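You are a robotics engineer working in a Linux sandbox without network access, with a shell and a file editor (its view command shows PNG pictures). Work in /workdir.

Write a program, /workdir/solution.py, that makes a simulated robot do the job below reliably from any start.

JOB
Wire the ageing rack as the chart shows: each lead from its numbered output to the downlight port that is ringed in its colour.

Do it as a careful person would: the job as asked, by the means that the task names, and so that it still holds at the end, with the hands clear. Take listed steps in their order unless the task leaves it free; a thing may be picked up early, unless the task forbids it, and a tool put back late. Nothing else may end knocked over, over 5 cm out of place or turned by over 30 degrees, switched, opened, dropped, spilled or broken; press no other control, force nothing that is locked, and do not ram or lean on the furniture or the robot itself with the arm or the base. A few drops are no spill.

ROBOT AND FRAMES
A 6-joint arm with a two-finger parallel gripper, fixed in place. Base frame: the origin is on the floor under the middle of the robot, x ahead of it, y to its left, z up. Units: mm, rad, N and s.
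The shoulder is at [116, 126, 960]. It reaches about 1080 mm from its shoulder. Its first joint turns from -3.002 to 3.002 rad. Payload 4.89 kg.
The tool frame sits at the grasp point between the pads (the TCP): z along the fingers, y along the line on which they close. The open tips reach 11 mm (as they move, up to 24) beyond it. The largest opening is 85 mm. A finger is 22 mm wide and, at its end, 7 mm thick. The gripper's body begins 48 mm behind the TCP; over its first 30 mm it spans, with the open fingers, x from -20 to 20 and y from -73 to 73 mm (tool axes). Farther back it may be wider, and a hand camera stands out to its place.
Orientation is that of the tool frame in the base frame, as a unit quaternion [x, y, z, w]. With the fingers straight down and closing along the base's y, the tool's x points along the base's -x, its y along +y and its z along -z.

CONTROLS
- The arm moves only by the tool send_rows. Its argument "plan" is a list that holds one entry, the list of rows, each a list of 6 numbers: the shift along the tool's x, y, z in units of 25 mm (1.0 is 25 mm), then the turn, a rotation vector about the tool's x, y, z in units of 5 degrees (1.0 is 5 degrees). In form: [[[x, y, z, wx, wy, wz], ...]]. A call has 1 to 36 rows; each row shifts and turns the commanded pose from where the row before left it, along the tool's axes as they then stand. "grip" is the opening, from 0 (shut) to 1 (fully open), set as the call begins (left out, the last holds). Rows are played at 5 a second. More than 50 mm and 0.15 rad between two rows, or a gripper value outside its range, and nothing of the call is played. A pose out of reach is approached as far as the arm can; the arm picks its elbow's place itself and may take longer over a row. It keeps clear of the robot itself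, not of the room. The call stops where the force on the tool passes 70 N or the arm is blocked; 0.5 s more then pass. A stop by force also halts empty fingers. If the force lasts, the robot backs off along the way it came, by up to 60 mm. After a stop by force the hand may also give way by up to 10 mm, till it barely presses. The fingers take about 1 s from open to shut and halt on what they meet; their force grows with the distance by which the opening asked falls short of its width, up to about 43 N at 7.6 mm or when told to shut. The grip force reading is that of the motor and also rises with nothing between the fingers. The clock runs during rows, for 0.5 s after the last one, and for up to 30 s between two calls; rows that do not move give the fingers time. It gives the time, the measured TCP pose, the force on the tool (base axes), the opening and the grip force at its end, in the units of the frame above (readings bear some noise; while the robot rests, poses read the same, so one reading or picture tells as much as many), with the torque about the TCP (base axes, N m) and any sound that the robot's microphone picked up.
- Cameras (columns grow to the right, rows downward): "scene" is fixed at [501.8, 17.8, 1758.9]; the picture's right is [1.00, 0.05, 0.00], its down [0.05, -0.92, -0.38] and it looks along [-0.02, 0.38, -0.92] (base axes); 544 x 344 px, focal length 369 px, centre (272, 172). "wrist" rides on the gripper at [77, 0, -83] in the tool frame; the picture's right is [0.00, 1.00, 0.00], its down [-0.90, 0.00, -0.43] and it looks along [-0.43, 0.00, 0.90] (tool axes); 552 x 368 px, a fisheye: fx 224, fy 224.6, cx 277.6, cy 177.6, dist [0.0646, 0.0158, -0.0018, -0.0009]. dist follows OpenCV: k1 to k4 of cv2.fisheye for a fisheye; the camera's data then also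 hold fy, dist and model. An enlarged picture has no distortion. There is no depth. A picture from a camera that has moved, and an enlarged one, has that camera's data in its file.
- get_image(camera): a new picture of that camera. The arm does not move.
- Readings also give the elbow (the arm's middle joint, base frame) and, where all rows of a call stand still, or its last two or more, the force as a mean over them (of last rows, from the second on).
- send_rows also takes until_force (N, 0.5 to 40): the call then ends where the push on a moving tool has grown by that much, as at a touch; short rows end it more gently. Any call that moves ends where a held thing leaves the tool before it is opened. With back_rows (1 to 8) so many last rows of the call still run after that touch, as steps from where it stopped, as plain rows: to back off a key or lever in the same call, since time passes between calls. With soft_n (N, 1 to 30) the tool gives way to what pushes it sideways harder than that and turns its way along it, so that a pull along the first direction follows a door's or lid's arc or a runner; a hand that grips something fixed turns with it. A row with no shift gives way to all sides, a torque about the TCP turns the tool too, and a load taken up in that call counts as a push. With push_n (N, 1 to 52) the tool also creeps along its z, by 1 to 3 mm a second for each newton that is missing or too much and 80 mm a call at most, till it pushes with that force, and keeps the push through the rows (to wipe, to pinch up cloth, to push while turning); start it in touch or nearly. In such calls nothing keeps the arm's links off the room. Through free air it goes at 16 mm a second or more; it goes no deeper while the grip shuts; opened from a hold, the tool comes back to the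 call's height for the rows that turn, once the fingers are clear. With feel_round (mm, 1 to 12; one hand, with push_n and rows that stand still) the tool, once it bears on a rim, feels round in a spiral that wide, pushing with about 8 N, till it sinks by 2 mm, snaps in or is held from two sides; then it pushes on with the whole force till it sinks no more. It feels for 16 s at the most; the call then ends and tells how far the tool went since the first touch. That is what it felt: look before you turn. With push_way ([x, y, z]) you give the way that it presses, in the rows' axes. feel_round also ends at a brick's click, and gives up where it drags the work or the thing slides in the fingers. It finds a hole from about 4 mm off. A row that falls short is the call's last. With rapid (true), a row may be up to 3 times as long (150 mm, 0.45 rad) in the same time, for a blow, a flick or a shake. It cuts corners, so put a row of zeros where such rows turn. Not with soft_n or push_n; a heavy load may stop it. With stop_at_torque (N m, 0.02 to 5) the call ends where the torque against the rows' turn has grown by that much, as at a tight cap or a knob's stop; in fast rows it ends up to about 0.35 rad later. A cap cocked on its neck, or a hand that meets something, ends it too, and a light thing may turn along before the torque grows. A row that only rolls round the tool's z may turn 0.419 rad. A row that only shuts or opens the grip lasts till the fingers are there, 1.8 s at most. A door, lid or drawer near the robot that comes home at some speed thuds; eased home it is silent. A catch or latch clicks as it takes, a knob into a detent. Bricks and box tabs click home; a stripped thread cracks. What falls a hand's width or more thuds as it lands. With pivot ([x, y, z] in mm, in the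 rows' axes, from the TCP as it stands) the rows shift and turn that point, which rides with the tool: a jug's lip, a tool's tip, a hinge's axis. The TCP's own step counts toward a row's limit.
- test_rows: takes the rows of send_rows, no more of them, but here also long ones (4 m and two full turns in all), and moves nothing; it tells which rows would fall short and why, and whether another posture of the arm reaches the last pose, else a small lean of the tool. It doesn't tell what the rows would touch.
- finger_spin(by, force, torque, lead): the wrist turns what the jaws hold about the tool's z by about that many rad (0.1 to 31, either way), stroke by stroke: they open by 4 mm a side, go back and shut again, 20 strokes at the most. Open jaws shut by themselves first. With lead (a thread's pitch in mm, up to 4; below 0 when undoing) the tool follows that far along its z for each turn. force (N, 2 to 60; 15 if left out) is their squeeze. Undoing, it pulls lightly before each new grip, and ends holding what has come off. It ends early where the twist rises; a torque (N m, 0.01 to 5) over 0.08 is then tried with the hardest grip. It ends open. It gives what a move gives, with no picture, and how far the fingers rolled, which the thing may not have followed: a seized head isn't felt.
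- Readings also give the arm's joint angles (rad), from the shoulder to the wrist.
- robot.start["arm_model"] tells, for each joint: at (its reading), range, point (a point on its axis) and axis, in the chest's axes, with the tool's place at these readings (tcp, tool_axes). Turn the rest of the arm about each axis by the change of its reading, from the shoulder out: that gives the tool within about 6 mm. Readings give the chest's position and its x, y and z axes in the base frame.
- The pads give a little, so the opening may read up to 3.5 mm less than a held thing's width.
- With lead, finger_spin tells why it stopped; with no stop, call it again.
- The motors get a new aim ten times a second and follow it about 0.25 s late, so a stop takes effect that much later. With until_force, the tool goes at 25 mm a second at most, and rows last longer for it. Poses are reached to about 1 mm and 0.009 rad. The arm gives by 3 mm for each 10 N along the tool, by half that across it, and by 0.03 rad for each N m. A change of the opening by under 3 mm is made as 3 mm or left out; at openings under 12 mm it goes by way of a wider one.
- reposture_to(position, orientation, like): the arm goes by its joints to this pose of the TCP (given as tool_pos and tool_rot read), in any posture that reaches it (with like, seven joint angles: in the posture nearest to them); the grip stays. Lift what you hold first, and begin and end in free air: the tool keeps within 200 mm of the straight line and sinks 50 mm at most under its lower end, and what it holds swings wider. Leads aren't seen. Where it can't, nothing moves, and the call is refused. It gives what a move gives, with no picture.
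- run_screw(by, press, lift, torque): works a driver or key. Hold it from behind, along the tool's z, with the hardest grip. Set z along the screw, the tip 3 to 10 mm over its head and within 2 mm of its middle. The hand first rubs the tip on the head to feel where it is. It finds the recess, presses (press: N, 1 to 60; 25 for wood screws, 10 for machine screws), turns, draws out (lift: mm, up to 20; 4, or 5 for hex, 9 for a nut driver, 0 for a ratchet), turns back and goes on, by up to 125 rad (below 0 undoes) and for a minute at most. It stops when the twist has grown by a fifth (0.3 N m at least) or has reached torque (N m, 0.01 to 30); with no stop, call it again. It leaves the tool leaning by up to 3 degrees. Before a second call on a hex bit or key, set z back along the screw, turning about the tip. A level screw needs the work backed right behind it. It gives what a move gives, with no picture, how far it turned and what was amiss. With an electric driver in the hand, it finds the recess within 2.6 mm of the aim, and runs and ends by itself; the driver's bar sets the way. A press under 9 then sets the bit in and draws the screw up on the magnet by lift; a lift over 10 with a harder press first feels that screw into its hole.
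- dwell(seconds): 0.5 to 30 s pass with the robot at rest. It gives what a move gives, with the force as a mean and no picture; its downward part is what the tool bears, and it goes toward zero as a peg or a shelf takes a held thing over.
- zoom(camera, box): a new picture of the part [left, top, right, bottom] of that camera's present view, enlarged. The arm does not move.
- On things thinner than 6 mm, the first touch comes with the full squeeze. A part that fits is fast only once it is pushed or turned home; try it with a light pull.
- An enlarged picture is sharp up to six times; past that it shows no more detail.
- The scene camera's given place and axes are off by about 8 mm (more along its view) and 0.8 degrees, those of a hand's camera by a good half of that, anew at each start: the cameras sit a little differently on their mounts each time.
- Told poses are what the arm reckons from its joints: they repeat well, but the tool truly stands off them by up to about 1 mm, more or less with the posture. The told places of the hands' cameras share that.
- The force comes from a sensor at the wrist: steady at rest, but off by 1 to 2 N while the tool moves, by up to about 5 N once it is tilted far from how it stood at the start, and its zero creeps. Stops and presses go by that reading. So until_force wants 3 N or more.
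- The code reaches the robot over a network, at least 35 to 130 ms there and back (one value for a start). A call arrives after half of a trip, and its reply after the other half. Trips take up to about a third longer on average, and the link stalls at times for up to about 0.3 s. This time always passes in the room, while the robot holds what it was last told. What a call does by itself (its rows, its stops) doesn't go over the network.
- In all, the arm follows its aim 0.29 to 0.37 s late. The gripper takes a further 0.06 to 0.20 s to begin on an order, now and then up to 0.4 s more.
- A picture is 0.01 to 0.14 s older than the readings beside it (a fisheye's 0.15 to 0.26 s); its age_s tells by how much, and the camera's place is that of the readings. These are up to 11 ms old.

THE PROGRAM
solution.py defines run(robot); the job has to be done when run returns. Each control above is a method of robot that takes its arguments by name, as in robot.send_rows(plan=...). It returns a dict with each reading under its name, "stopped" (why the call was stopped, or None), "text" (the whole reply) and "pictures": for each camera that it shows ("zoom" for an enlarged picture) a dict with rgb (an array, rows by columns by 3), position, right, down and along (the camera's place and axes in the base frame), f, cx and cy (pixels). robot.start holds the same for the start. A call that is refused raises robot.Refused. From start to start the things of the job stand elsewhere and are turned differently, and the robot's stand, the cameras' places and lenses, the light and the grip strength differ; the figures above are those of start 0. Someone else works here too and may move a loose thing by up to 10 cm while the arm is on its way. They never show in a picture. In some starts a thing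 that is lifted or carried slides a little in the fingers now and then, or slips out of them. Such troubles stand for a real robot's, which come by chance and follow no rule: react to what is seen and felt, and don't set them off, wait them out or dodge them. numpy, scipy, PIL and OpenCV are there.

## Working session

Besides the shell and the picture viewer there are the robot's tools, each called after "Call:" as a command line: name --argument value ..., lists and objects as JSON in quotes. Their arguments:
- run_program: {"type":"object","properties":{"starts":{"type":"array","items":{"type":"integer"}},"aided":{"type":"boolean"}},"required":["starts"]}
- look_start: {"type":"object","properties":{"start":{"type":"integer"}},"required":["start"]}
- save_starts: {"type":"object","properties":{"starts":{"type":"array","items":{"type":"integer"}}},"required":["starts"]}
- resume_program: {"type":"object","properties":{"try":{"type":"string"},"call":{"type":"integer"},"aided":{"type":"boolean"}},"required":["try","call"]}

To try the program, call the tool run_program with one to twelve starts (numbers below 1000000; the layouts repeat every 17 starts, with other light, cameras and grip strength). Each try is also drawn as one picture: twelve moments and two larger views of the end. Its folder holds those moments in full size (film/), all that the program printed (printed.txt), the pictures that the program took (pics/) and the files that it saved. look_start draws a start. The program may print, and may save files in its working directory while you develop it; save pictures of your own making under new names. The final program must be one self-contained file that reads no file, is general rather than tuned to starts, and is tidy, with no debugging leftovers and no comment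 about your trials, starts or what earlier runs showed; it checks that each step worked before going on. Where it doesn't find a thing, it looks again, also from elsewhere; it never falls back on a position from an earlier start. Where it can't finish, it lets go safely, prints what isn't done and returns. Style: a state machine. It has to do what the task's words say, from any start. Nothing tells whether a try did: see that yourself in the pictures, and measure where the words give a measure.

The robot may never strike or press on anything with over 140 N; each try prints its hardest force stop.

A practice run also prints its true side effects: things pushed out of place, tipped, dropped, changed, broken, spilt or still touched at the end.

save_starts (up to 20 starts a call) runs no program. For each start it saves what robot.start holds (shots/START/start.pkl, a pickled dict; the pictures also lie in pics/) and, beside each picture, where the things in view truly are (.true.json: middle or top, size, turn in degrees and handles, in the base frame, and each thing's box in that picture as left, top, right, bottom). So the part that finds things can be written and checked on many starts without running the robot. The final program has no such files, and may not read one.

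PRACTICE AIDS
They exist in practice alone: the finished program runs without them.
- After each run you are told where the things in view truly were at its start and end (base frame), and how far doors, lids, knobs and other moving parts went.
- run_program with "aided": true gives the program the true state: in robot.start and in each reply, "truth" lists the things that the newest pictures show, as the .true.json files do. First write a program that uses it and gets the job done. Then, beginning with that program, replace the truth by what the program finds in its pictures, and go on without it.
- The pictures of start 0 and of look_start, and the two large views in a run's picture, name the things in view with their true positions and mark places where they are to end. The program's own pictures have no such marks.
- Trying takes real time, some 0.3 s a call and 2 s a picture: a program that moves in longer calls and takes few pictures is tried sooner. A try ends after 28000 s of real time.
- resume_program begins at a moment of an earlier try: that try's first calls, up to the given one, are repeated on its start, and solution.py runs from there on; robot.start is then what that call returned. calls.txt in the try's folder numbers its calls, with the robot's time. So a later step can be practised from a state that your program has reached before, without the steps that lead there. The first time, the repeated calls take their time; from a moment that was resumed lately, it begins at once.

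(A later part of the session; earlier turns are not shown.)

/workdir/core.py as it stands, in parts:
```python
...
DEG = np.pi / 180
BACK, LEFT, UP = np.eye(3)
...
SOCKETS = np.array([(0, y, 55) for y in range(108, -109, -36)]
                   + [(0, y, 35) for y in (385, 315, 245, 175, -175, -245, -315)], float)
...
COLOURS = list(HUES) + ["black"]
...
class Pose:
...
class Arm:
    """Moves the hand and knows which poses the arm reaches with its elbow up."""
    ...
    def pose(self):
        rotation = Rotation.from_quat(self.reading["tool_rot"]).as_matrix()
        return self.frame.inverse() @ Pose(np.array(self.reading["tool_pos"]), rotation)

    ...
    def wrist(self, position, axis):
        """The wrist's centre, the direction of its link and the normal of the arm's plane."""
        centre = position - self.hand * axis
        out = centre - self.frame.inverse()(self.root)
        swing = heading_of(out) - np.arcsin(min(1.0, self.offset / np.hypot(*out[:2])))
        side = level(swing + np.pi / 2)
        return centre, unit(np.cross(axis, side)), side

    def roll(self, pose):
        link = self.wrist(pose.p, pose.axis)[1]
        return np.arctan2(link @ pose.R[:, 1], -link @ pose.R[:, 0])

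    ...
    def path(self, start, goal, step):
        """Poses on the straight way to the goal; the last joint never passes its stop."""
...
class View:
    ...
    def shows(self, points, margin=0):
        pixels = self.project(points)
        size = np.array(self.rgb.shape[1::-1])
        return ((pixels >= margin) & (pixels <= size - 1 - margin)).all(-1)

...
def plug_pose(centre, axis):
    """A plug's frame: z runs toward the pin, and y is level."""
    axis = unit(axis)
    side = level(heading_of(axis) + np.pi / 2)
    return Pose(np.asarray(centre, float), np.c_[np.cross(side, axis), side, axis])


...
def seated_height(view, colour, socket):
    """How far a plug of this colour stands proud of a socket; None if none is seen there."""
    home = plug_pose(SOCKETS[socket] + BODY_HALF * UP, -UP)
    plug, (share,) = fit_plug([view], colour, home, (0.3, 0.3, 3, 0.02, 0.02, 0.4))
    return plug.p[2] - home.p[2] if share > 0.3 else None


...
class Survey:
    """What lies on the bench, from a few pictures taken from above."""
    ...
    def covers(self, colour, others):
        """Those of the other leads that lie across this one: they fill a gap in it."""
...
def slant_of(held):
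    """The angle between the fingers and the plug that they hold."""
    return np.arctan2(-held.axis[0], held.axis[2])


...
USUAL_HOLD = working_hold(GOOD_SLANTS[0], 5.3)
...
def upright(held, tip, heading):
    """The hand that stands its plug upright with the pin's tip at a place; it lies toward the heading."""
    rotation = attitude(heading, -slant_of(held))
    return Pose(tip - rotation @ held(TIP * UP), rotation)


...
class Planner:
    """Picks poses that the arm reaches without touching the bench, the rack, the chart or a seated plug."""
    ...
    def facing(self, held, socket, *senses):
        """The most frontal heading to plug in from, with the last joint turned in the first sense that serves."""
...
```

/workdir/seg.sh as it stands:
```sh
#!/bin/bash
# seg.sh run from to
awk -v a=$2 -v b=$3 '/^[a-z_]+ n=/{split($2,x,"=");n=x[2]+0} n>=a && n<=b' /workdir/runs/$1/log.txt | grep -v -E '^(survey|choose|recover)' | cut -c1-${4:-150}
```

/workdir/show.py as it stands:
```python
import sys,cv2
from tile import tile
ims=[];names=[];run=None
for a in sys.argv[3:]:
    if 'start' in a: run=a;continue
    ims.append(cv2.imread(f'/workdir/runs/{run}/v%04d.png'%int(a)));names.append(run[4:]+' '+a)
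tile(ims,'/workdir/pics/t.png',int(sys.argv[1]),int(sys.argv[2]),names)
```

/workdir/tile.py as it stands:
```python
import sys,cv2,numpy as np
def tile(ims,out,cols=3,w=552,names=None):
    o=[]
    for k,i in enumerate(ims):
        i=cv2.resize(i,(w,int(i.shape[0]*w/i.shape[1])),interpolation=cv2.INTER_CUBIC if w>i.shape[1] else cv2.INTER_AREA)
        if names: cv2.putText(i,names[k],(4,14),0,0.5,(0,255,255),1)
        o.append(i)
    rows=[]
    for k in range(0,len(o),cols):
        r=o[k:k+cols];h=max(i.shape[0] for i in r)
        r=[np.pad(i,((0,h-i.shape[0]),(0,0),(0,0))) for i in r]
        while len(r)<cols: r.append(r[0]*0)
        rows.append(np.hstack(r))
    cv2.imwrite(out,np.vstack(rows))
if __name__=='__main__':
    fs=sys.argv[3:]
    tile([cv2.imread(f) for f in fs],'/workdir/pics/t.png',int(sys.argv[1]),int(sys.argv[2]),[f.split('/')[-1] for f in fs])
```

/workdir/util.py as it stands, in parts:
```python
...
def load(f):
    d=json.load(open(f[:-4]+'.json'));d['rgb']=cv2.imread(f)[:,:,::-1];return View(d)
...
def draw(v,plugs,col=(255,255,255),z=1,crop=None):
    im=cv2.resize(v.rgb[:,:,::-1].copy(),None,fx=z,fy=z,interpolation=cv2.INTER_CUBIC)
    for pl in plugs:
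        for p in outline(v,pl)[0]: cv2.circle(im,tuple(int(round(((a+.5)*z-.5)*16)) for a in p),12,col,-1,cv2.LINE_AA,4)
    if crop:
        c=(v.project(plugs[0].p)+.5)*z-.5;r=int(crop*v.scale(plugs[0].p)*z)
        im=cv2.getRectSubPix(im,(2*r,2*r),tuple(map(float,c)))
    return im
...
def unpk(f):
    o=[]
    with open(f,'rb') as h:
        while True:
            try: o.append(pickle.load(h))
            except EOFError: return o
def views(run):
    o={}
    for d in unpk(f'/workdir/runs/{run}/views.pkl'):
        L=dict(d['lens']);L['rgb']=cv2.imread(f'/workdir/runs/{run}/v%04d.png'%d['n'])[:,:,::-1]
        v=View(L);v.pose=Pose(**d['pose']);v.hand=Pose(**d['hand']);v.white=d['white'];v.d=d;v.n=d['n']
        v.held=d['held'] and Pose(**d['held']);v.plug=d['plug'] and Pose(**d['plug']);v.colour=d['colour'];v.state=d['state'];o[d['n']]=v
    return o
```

```bash
cd /workdir && cat > sock.py <<'E'
from util import *
import sys
ims=[];names=[]
for a in sys.argv[1:]:
    run,s=a.split(':');s=int(s);V=views(run)
    c=[v for v in V.values() if v.state=='inspect' and v.shows(SOCKETS[s],25)]
    for v in c[-1:]:
        pl=plug_pose(SOCKETS[s]+13*UP,-UP)
        ims.append(draw(v,[pl],z=4,crop=38));names.append('%s s%d n%d'%(run[4:],s,v.n))
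tile(ims,'pics/t.png',4,380,names)
E
python sock.py 012_start184:0 012_start184:2 012_start182:10 012_start186:10 012_start185:8 012_start179:6 012_start181:4 012_start181:0
```

```text
(no output)
```

View /workdir/pics/t.png

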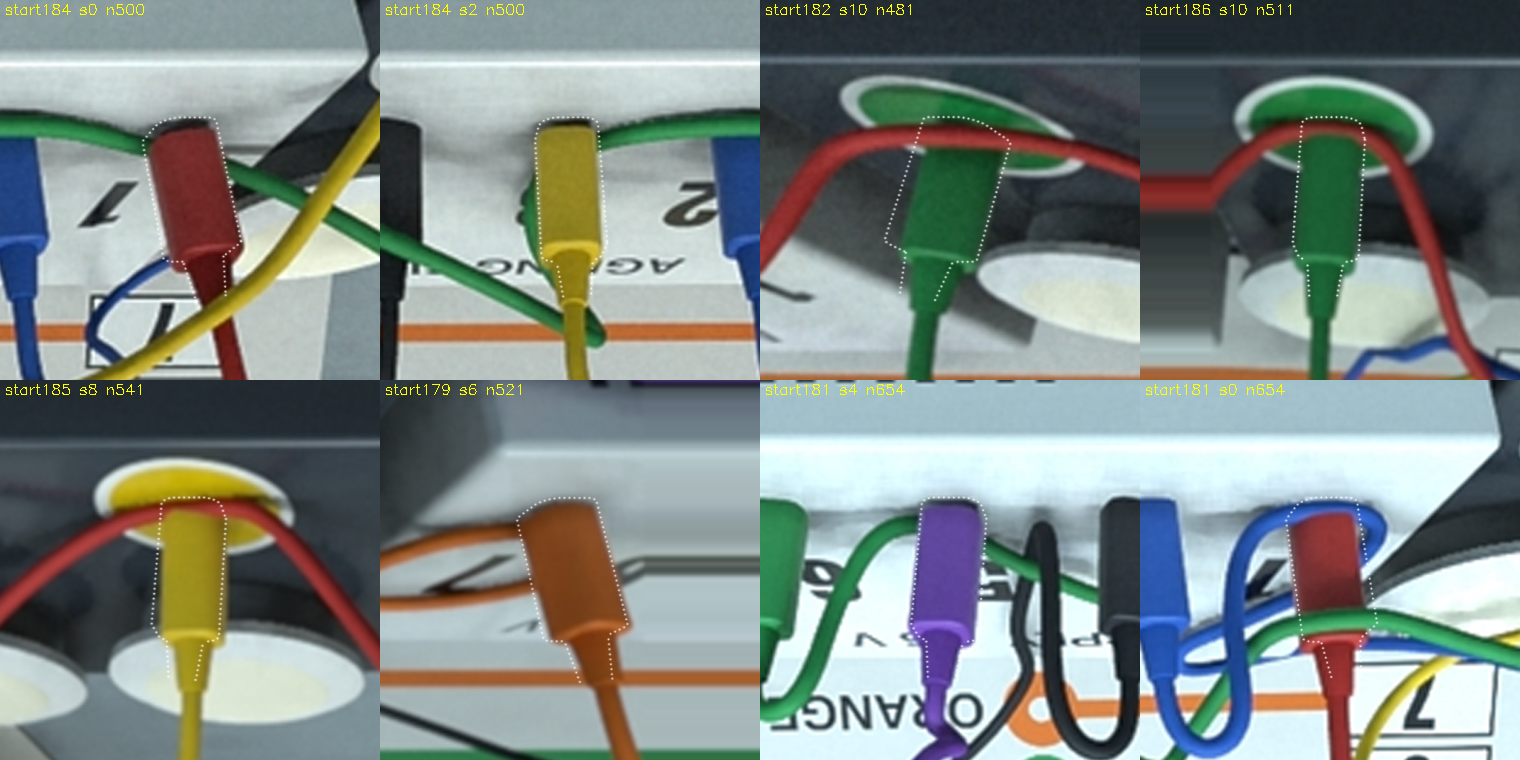

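```bash
cd /workdir && cat > t2.py <<'E'
from util import *
import re
for run in sorted(glob.glob('runs/012*')):
    run=run[5:];V=views(run)
    c=[v for v in V.values() if v.state=='inspect']
    o=[]
    st=unpk(f'runs/{run}/states.pkl')[-1]
    col={s:k for k,e in st['wiring'].items() for s in e}
    for s in (7,8,9,10,0,1,2,3,4,5,6,11,12,13):
        g=0 if s in(7,8,9,10) else 1 if s<7 else 2
        v=c[g]
        t=[p for nm,p,_ in v.d['truth'] if np.linalg.norm((p-SOCKETS[s])[:2])<4]
        h=seated_height(v,col[s],s)
        o.append(('%4.1f'%h if h is not None else '  --')+('/%-4.1f'%(t[0][2]-SOCKETS[s,2]-13) if t else '/    '))
    print(run[-3:],''.join(o))
E
python t2.py
```

```text
171 -0.2/-0.2 1.4/0.8 -0.3/-0.2-0.2/-0.2 1.7/-0.2 1.8/-0.2 1.3/-0.2 1.0/0.8  1.0/     1.5/-0.2 0.3/    -1.8/-0.2 0.0/    -1.2/    
174 -0.3/-0.4 0.2/-0.4-0.3/-0.4 0.7/0.6  0.4/-0.4 0.3/-0.4-0.0/-0.4 0.3/-0.4 0.6/     0.6/-0.4 0.2/    -0.8/-0.4-0.3/    -1.3/    
175 -0.7/-0.0 0.5/-0.0-0.1/-0.0-0.1/-0.0 0.1/1.0  0.4/-0.0 0.6/-0.0 0.7/-0.0-0.8/     0.6/-0.0 0.6/    -0.5/-0.0-0.2/    -0.4/    
176 -0.7/-0.8 0.6/0.2 -0.3/-0.8 0.1/-0.8 0.1/-0.8 0.1/-0.8-0.4/-0.8 0.1/-0.8 0.1/     0.1/-0.8 0.0/    -1.3/0.2 -0.4/    -1.0/    
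178 -0.0/-0.1 0.4/-0.1-0.4/-0.1 0.6/-0.1 0.3/-0.1 0.2/-0.1 0.3/-0.1 0.5/0.9  0.5/     0.5/-0.1 0.2/    -0.9/-0.1 0.6/    -0.1/    
179 -0.0/0.9  1.1/0.9 -0.1/0.9 -0.1/0.9  1.0/0.9  0.8/0.9  1.0/0.9  0.7/0.9  1.1/     1.3/0.9  1.0/    -0.3/0.9 -0.1/    -0.8/    
181 -0.5/0.9  0.5/0.9 -0.8/0.9 -0.2/0.9  2.6/3.9  0.6/0.9  0.5/0.9  0.5/0.9  3.6/     0.8/0.9  0.3/    -0.4/0.9 -0.1/    -0.8/    
182 -0.8/-0.8-0.1/-0.8-0.6/-0.8 2.2/2.2  0.7/0.2  0.5/-0.8 0.5/0.2  0.5/-0.8-1.2/     0.5/-0.8 0.2/    -1.5/-0.8-0.5/    -1.2/    
183 -0.3/1.1  0.6/1.1 -0.2/1.1 -0.9/1.1  0.7/1.1  1.0/2.1  0.6/1.1  0.6/1.1  1.3/     1.4/2.1  0.3/    -1.3/2.1  0.1/    -1.0/    
184 -0.6/0.6  0.7/0.6 -0.3/0.6 -0.9/0.6  1.9/4.6 -0.7/0.6  1.5/3.6  0.3/0.6 -1.8/     0.5/1.6  0.3/    -0.8/0.6 -0.3/    -0.7/    
185 -0.6/-0.8 3.9/2.2 -0.1/0.2  0.5/-0.8 0.9/-0.8 0.9/0.2  0.7/-0.8 0.5/-0.8 1.0/     0.7/0.2  0.0/    -0.5/-0.8 0.2/    -0.8/    
186 -0.2/-0.5 0.2/-1.5 0.0/-1.5 3.4/1.5  0.4/-1.5 0.4/-0.5 0.3/-0.5 0.3/-0.5 0.2/     0.7/-0.5 0.5/    -1.1/-1.5-0.4/    -0.6/    
```

```bash
cd /workdir && grep -h "out of reach" runs/012*/log.txt | cut -c1-420; grep -h blocked runs/012_start178/log.txt | head -2 | cut -c1-300; ./seg.sh 012_start178 55 86 | grep -v '#'; ./seg.sh 012_start183 696 830 | grep -v -E '#|  d '; python - <<'E'
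import pickle
for s in (178,183,174):
    d=pickle.load(open(f'/workdir/runs/012_start{s}/start.pkl','rb'));print(d['joint angles'],d['elbow'])
print(d['arm_model'])
E
```

```text
      # 60  ['out of reach, approached as far as the arm can: row 27 (row 27: joint 3 at its end (1 is at the shoulder); short by 4.0 mm and 0.07 rad)']
      # 196  ['out of reach, approached as far as the arm can: row 19 (row 19: joint 3 at its end (1 is at the shoulder); short by 7.0 mm and 0.122 rad)']
      # 312  ['out of reach, approached as far as the arm can: row 16 (row 16: joint 3 at its end (1 is at the shoulder); short by 3.0 mm and 0.122 rad)']
      # 81 stopped in row 2: the arm was blocked (forearm on something outside); the commanded pose i []
      # 99 stopped in row 1: the arm was blocked; the commanded pose is now the measured one []
locate n=55 t=100 black 
   fit [57, 59] [-160.4 -228.8    2. ] h-127 p-4.8 [0.98, 0.91] moved [ 2.4  0.3 -1. ] [-0.3  5.9  6.8] err [-4.1 -1.4 -0.4] 90
pick n=59 t=108 black 
   fit [61] [-161.4 -228.1    1.9] h-127 p-4.7 [0.66] moved [-0.1 -1.2  0. ] [  0.5  -0.1 -10.2] err [-3.9 -0.9 -0.4] 90
carry_second n=66 t=122 black 
   fit [68] [-129.8 -175.2  291.2] h-172 p-88.5 [0.61] moved [-1.  -0.   0.3] [-0.  -1.2 -4.2] err [-3.  -0.8 -0.5] 5
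   fit [68] [-129.3 -175.2  291.4] h-6 p-85.9 [0.56] moved [-0.5 -0.   0. ] [-0.  -7.2 -4.7] err [-3.4 -0.9 -0.7] 5
   fit [68] [-131.7 -175.1  291.3] h-179 p-78.2 [0.8] moved [-2.7 -0.2  0.7] [ 0.  -0.1 -3.3] err [-1.3 -0.6 -0.3] 5
   fit [68] [-127.1 -175.3  291.5] h-176 p-84.2 [0.42] moved [-2.3  0.1  0. ] [-0.2 -5.5 -1.7] err [-5.8 -0.9  0.2] 5
   fit [68] [-124.8 -175.1  291.4] h-0 p-68.2 [0.55] moved [-0.  -0.1  0.1] [-0.  10.6 -1.2] err [-7.3 -0.7 -3.4] 5
   fit [68] [-127.7 -175.3  291.6] h-179 p-78.8 [0.46] moved [-2.8  0.1  0.4] [-0.1  0.5 -0.8] err [-5.1 -0.8  0.8] 5
   fit [68] [-133.  -174.9  291.4] h180 p-85.9 [0.58] moved [-0.1 -0.3  0.1] [ 0.1 -3.9  1.3] err [ 0.1 -0.4 -0.5] 5
   fit [68] [-133.2 -175.4  291.4] h-172 p-87.5 [0.58] moved [-0.4  0.2  0.1] [  0.2 -13.7  -3.5] err [ 0.3 -0.8 -0.5] 5
   fit [68] [-131.8 -175.   291.2] h-180 p-78.9 [0.78] moved [ 1.1 -0.3  0.1] [ 0.1  0.6 -3.3] err [-1.2 -0.5 -0.4] 5
   hold [ 0.8 -0.  26.5] 66.9 w 12.1
aim n=69 t=133 black 11
      d 0.4 [ 2.3 -0.4  1.5] [-12.4   0.6] 12.1
push n=73 t=141 black 11
      d 0.3 [2.5 0.3 1.3] [1.  0.3] 12.1
      d 0.2 [ 2.3 -0.4  0.9] [1.1 0.4] 12.1
      d -0.4 [ 2.5 -0.   1.2] [1.4 0.4] 12.1
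      d -1.4 [2.5 0.1 1.1] [1.4 0.5] 12.1
      d -1.9 [2.8 0.2 1.1] [1.4 0.5] 12.1
      d -3.0 [2.3 0.4 0.9] [1.2 0.3] 12.1
      d -4.0 [2.3 0.4 1.2] [1.5 0.4] 12.1
      d -6.7 [2.5 0.1 0.9] [ 3.3 -0.4] 12.1
      d -6.2 [ 2.4 -0.   0.9] [ 3.6 -0.8] 12.1
      d -6.8 [ 2.3 -0.2  1. ] [ 3.7 -0.8] 12.1
      d -7.2 [ 2.6 -0.2  0.9] [ 3.6 -0.7] 12.1
      d -7.9 [ 2.3 -0.6  1.1] [ 4.  -0.5] 12.1
      d -7.9 [ 2.3 -0.6  1.1] [ 4.  -0.5] 12.1
back_off n=85 t=156 black 
      d -7.9 [ 2.3 -0.6  1.1] [ 4.  -0.5] 12.1
      d -7.9 [ 2.3 -0.6  1.1] [ 4.  -0.5] 12.1
   fit [87] [ -92.6 -176.6  105.8] h37 p-89.0 [0.68] moved [-0.1 -0.2  0.5] [ 0.1  1.8 -2.6] err [-0.7 -0.7 -0.1] 5
   fit [87] [ -93.2 -176.7  105.9] h11 p-85.7 [0.57] moved [-0.8 -0.1  0.2] [ 0.2 -6.1  4.3] err [-0.2 -0.7  0. ] 5
   fit [87] [ -91.4 -176.8  106. ] h173 p-82.9 [0.58] moved [ 1.1 -0.1  0. ] [ 0.4  5.5 -2.2] err [-1.8 -0.8  0.4] 5
   fit [87] [ -91.4 -176.8  105.5] h173 p-85.2 [0.56] moved [-2.9 -0.1  0.8] [ 0.2 -3.7 -2.6] err [-1.9 -0.9 -0.2] 5
   fit [87] [ -90.4 -176.9  105.4] h2 p-80.1 [0.5] moved [-2.1  0.1  0.4] [ 0.  -0.5 -1.1] err [-2.7 -1.  -1. ] 5
   fit [87] [ -90.5 -176.8  105.8] h178 p-77.4 [0.56] moved [-1.9 -0.   0.8] [ 0.1 -0.  -2.3] err [-2.6 -0.9  0.6] 5
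   fit [87] [ -93.4 -176.8  106.3] h15 p-86.6 [0.7] moved [ 3.1 -0.1 -0.1] [ 0.3  4.4 -2.9] err [ 0.1 -0.8  0.5] 5
   fit [87] [ -94.6 -177.   106.8] h4 p-81.3 [0.46] moved [ 1.9  0.2 -0.1] [ 0.2 -1.7 -3.9] err [ 1.2 -1.   1.1] 5
   fit [87] [ -95.4 -176.6  106.1] h178 p-77.6 [0.29] moved [ 1.1 -0.2  0. ] [0.  0.2 1.3] err [ 2.1 -0.7 -0.2] 5
   hold [ 0.3 -0.  26.6] 65.1 w 12.1
pull_clear n=696 t=1452 purple 
carry_first n=698 t=1470 purple 
   fit [702] [-97.2 -36.2 139. ] h150 p-89.5 [0.53] moved [-0.6 -0.2 -0.1] [-0.1 -0.8  4.3]
   fit [702] [-97.  -36.7 138.9] h12 p-80.0 [0.32] moved [-0.1  0.   0. ] [ 0.  -2.5  1.3]
   fit [702] [-96.3 -36.8 139.1] h-177 p-78.7 [0.41] moved [ 0.4 -0.3 -0.3] [ 0.1 -0.1 -5.6]
   fit [702] [-93.4 -36.3 138.7] h137 p-86.6 [0.45] moved [-0.6  0.1  0.2] [-0.  -3.7  1.9]
   fit [702] [-93.5 -36.3 138.5] h17 p-80.6 [0.47] moved [-0.6  0.2  0.3] [ 0.1 -3.6 -0.6]
   fit [702] [-94.  -36.3 138.3] h-177 p-78.5 [0.42] moved [-0.9  0.4  0.8] [-0.1 -0.2  1.4]
   fit [702] [-100.6  -36.8  139.1] h137 p-85.7 [0.31] moved [ 0.1 -0.3 -0.2] [ 0.1 -4.6  0.1]
   fit [702] [-99.7 -37.7 139.2] h-3 p-77.3 [0.39] moved [ 1.4 -0.3 -0.1] [0.  1.4 5.2]
   fit [702] [-100.2  -37.3  138.9] h-159 p-80.8 [0.21] moved [ 0.7 -0.1 -0.1] [-0.   3.7  2.1]
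   hold [ 1.6 -0.  23.5] 52.9 w 13.1
aim n=702 t=1486 purple 4
push n=706 t=1495 purple 4
release n=712 t=1503 purple 
locate n=721 t=1520 purple 
   fit [723, 725] [-161.2   70.7    6.3] h177 p-0.5 [0.99, 0.99] moved [0.8 0.  0.3] [-0.3  0.6 14.3]
shift n=725 t=1526 purple 
   in the way 19
   fit [727] [-161.2   70.8    6.3] h177 p-0.6 [0.88] moved [ 0. -0.  0.] [ 0.1  0.1 -4.7]
locate n=741 t=1553 purple 
   fit [743, 745] [-196.6  108.5    9.9] h153 p17.3 [0.87, 0.91] moved [ 0.  -0.   0.3] [-0.4 -0.4  5.7]
pick n=745 t=1559 purple 
   fit [747] [-196.5  108.7   10.1] h153 p17.4 [0.75] moved [-0.2 -0.3  0.1] [-0.2 -0.1 13.9]
carry_second n=751 t=1573 purple 
      FORCE 752 [-0.2, 24.1, -6.7]
!!! carry_second Trouble('a move ended early (stopped in row 34: the force on the tool passed its limit at 84 N (the readings are from after the stop)
      FORCE 754 [8.3, -3.2, 3.9]
locate n=763 t=1608 purple 
   fit [765, 767] [-70.5 146.6   6.3] h114 p-0.7 [0.99, 1.0] moved [-0.2 -0.1  0.7] [-0.7 -0.  -2.3]
shift n=767 t=1614 purple 
   fit [769] [-70.9 146.4   6.3] h114 p-0.8 [0.87] moved [-0.   0.4 -0. ] [  0.    0.1 -20.5]
locate n=783 t=1642 purple 
   fit [785, 787] [-120.9  176.     7. ] h141 p-1.0 [1.0, 0.99] moved [ 0.2 -0.1  0.7] [-0.2 -0.8 -1. ]
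shift n=787 t=1649 purple 
   in the way 80
   fit [789] [-121.3  175.6    7. ] h141 p-1.0 [0.86] moved [0.  0.6 0.1] [-0.   0.  24.5]
locate n=803 t=1676 purple 
   fit [805, 807] [-171.9  162.2    9.8] h148 p15.9 [0.94, 0.91] moved [ 0.4 -0.1  0.2] [-0.4  2.1 -6.5]
pick n=807 t=1682 purple 
   fit [809] [-172.   162.2    9.9] h147 p16.0 [1.0] moved [-0.1  0.1  0.1] [ 0.3 -0.1  1.5]
carry_second n=813 t=1696 purple 
!!! carry_second Trouble('a move ended early (stopped in row 32: the force on the tool passed its limit at 80 N (the readings are from after the stop)
locate n=825 t=1730 purple 
   fit [827, 829] [-159.3  166.1    9.2] h92 p14.3 [0.89, 0.86] moved [-0.5 -0.3  1. ] [ 0.9 -1.  -9. ]
   in the way 10
shift n=829 t=1737 purple 
   in the way 29
   in the way 22
   in the way 17
   in the way 10
   in the way 9
   in the way 3
   in the way 9
   fit [831] [-159.3  166.3    9.3] h92 p14.2 [0.99] moved [-0.1 -0.   0.2] [ 0.3  0.1 -8.1]
[0.211, -0.222, 0.0, 2.063, 1.843, 1.571, 0.213] [-33.1, -12.8, 1374.9]
[-0.141, 0.023, 0.0, 1.859, 1.881, 1.571, -0.14] [71.1, 6.0, 1384.8]
[-0.274, 0.117, 0.0, 1.618, 1.737, 1.571, -0.274] [109.9, -6.9, 1381.9]
{'at': [-0.27384, 0.11711, 0.0, 1.61879, 1.73695, 1.57045, -0.27367], 'range': [[-2.96706, 2.96706], [-1.65806, 1.95477], [0.0, 0.0], [0.03491, 2.86234], [-1.15192, 4.76475], [-2.96706, 2.96706], [-3.05433, 3.05433]], 'point': [[60.0, 0.0, 0.0], [97.3, 132.9, 0.0], [97.3, 132.9, 0.0], [109.7, -6.7, 422.1], [482.0, -111.2, 357.6], [516.3, 11.0, 357.6], [612.7, -16.0, 257.7]], 'axis': [[0.0, 0.0, 1.0], [0.2704, 0.9628, 0.0], [0.0, 0.0, 0.0], [0.2704, 0.9628, 0.0], [-0.2704, -0.9628, 0.0], [-0.9628, 0.2704, -0.001], [0.0011, 0.0001, -1.0]], 'slides': [False, False, False, False, False, False, False], 'tcp': [612.9, -16.0, 115.7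], 'tool_axes': [[-1.0, 0.0002, -0.0011], [0.0002, 1.0, 0.0001], [0.0011, 0.0001, -1.0]]}
```

```bash
cd /workdir && ls runs/012_start183/v0{5[0-5],7[0-6]}*.png | sed 's/.*v0//;s/.png//' | tr '\n' ' '; python show.py 3 500 012_start183 19 213 516 719 739 761
```

```text
514 516 518 521 523 525 543 545 547 549 551 553 702 717 719 721 723 725 727 737 739 741 743 745 747 759 761 763 765 767 769 [ WARN:0@0.012] global loadsave.cpp:275 findDecoder imread_('/workdir/runs/012_start183/v0213.png'): can't open/read file: check file path/integrity
Traceback (most recent call last):
  File "/workdir/show.py", line 7, in <module>
    tile(ims,'/workdir/pics/t.png',int(sys.argv[1]),int(sys.argv[2]),names)
    ~~~~^^^^^^^^^^^^^^^^^^^^^^^^^^^^^^^^^^^^^^^^^^^^^^^^^^^^^^^^^^^^^^^^^^^
  File "/workdir/tile.py", line 5, in tile
    i=cv2.resize(i,(w,int(i.shape[0]*w/i.shape[1])),interpolation=cv2.INTER_CUBIC if w>i.shape[1] else cv2.INTER_AREA)
                          ^^^^^^^
AttributeError: 'NoneType' object has no attribute 'shape'
```

```bash
cd /workdir && cat > show.py <<'E'
import sys,cv2,glob
from tile import tile
ims=[];names=[];run=None
for a in sys.argv[3:]:
    if 'start' in a: run=a;ns=[int(f[-8:-4]) for f in glob.glob(f'/workdir/runs/{run}/v[0-9]*.png')];continue
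    n=min(ns,key=lambda k:abs(k-int(a)))
    ims.append(cv2.imread(f'/workdir/runs/{run}/v%04d.png'%n));names.append(run[4:]+' %d'%n)
tile(ims,'/workdir/pics/t.png',int(sys.argv[1]),int(sys.argv[2]),names)
E
python show.py 3 500 012_start183 19 516 719 739 761 876
```

```text
(no output)
```

View /workdir/pics/t.png

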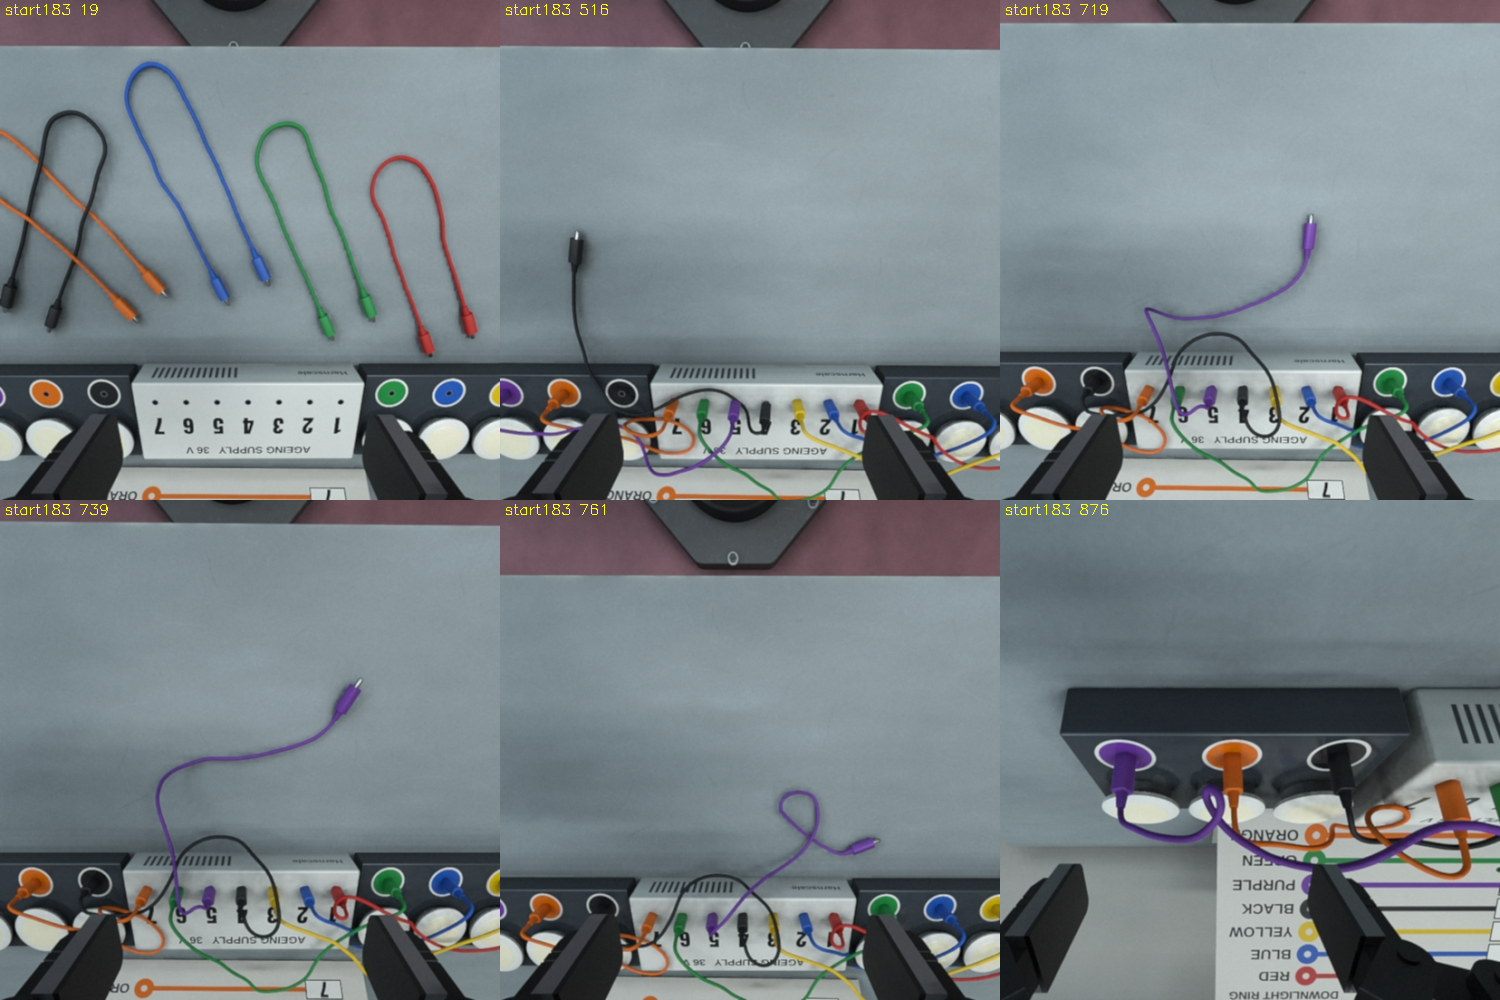

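```bash
cd /workdir && cat > t1.py <<'E'
from util import *
import os
class R: pass
def mkarm(run):
    st=unpk(f'/workdir/runs/{run}/states.pkl')
    f=f'runs/{run}/start.pkl'
    if not os.path.exists(f): f='shots/%s/start.pkl'%run.split('start')[1]
    r=R();r.start=pickle.load(open(f,'rb'))
    a=Arm(r);a.frame=Pose(**st[-1]['frame']);return a,st
def runs(*p): return [r[5:] for q in p for r in sorted(glob.glob('runs/'+q))]
E
cat > t2.py <<'E'
from t1 import *
for run in runs('009*','012*'):
    a,st=mkarm(run);D=unpk(f'runs/{run}/views.pkl')
    for d,e in zip(D,D[1:]):
        if d['state']=='pick' and e['state']=='carry_second':
            r0,r1=a.roll(Pose(**d['hand'])),a.roll(Pose(**e['hand']))
            if r0*r1<0: print(run,e['n'],'flip %.1f %.1f'%(r0,r1),'socket',e['socket'])
a,st=mkarm('012_start183');D={d['n']:d for d in unpk('runs/012_start183/views.pkl')}
for n,m in((747,751),(809,813)):
    s=[s for s in st if s['n']==m][0];P=Planner(a,s['filled'])
    print(n,'roll',a.roll(Pose(**D[n]['hand'])),[P.facing(h,13,k) for h in (Pose(**s['held']),USUAL_HOLD) for k in(1,-1)],slant_of(Pose(**s['held']))/DEG)
a,st=mkarm('012_start178');s=[s for s in st if s['n']==73][0]
h=upright(Pose(**s['held']),SOCKETS[11],s['heading']);c,l,sd=a.wrist(h.p,h.axis);print(c,c-a.link*l,c-a.link*l-a.offset*sd,s['heading']/DEG)
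ims=[];names=[]
for run in runs('012*'):
    a,st=mkarm(run);V=None
    for i,s in enumerate(st[:-1]):
        if s['state']=='choose':
            begun=[c for c,e in s['wiring'].items() if len(set(e)&s['filled'])==1];loose=[c for c,e in s['wiring'].items() if not set(e)&s['filled']]
            if begun and st[i+1]['colour'] in loose:
                V=V or views(run);vs=[V[k] for k in sorted(V) if k<=s['n']][-3:];b=Survey(vs)
                c=[c for c in begun if b.covers(c,loose)]
                if not c: continue
                c=c[0];y=b.cells[b.labels==c][:,1].mean();v=min(vs,key=lambda v:abs(v.pose.p[1]-y))
                ims.append(v.rgb[:,:,::-1]);names.append('%s %d %s<%s'%(run[-3:],s['n'],COLOURS[c],[COLOURS[k] for k in b.covers(c,loose)]))
tile(ims,'pics/t.png',4,390,names)
E
python t2.py
```

```text
009_start0 670 flip -2.9 2.9 socket 4
009_start10 546 flip -2.4 2.7 socket 13
009_start3 629 flip -3.0 2.8 socket 4
009_start5 410 flip -3.0 2.9 socket 3
009_start7 305 flip -3.0 2.9 socket 2
009_start7 394 flip -2.9 2.8 socket 4
012_start175 505 flip -2.7 2.9 socket 4
012_start176 466 flip -2.5 2.5 socket 13
012_start179 502 flip -3.0 2.7 socket 4
012_start181 492 flip -3.0 2.8 socket 4
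012_start182 325 flip -2.9 2.7 socket 4
012_start183 857 flip -1.3 2.6 socket 13
012_start184 480 flip -2.9 2.9 socket 4
012_start186 336 flip -2.6 2.9 socket 4
747 roll -2.842904224474043 [3.141592653589793, None, 3.141592653589793, 2.4609142453120048] 61.157665724447625
809 roll -2.6479649683213067 [3.141592653589793, None, 3.141592653589793, 2.4609142453120048] 60.92476807024733
[-247.42 -175.    162.53] [-286.13 -159.71   71.64] [-335.37 -284.34   71.64] 180.0
```

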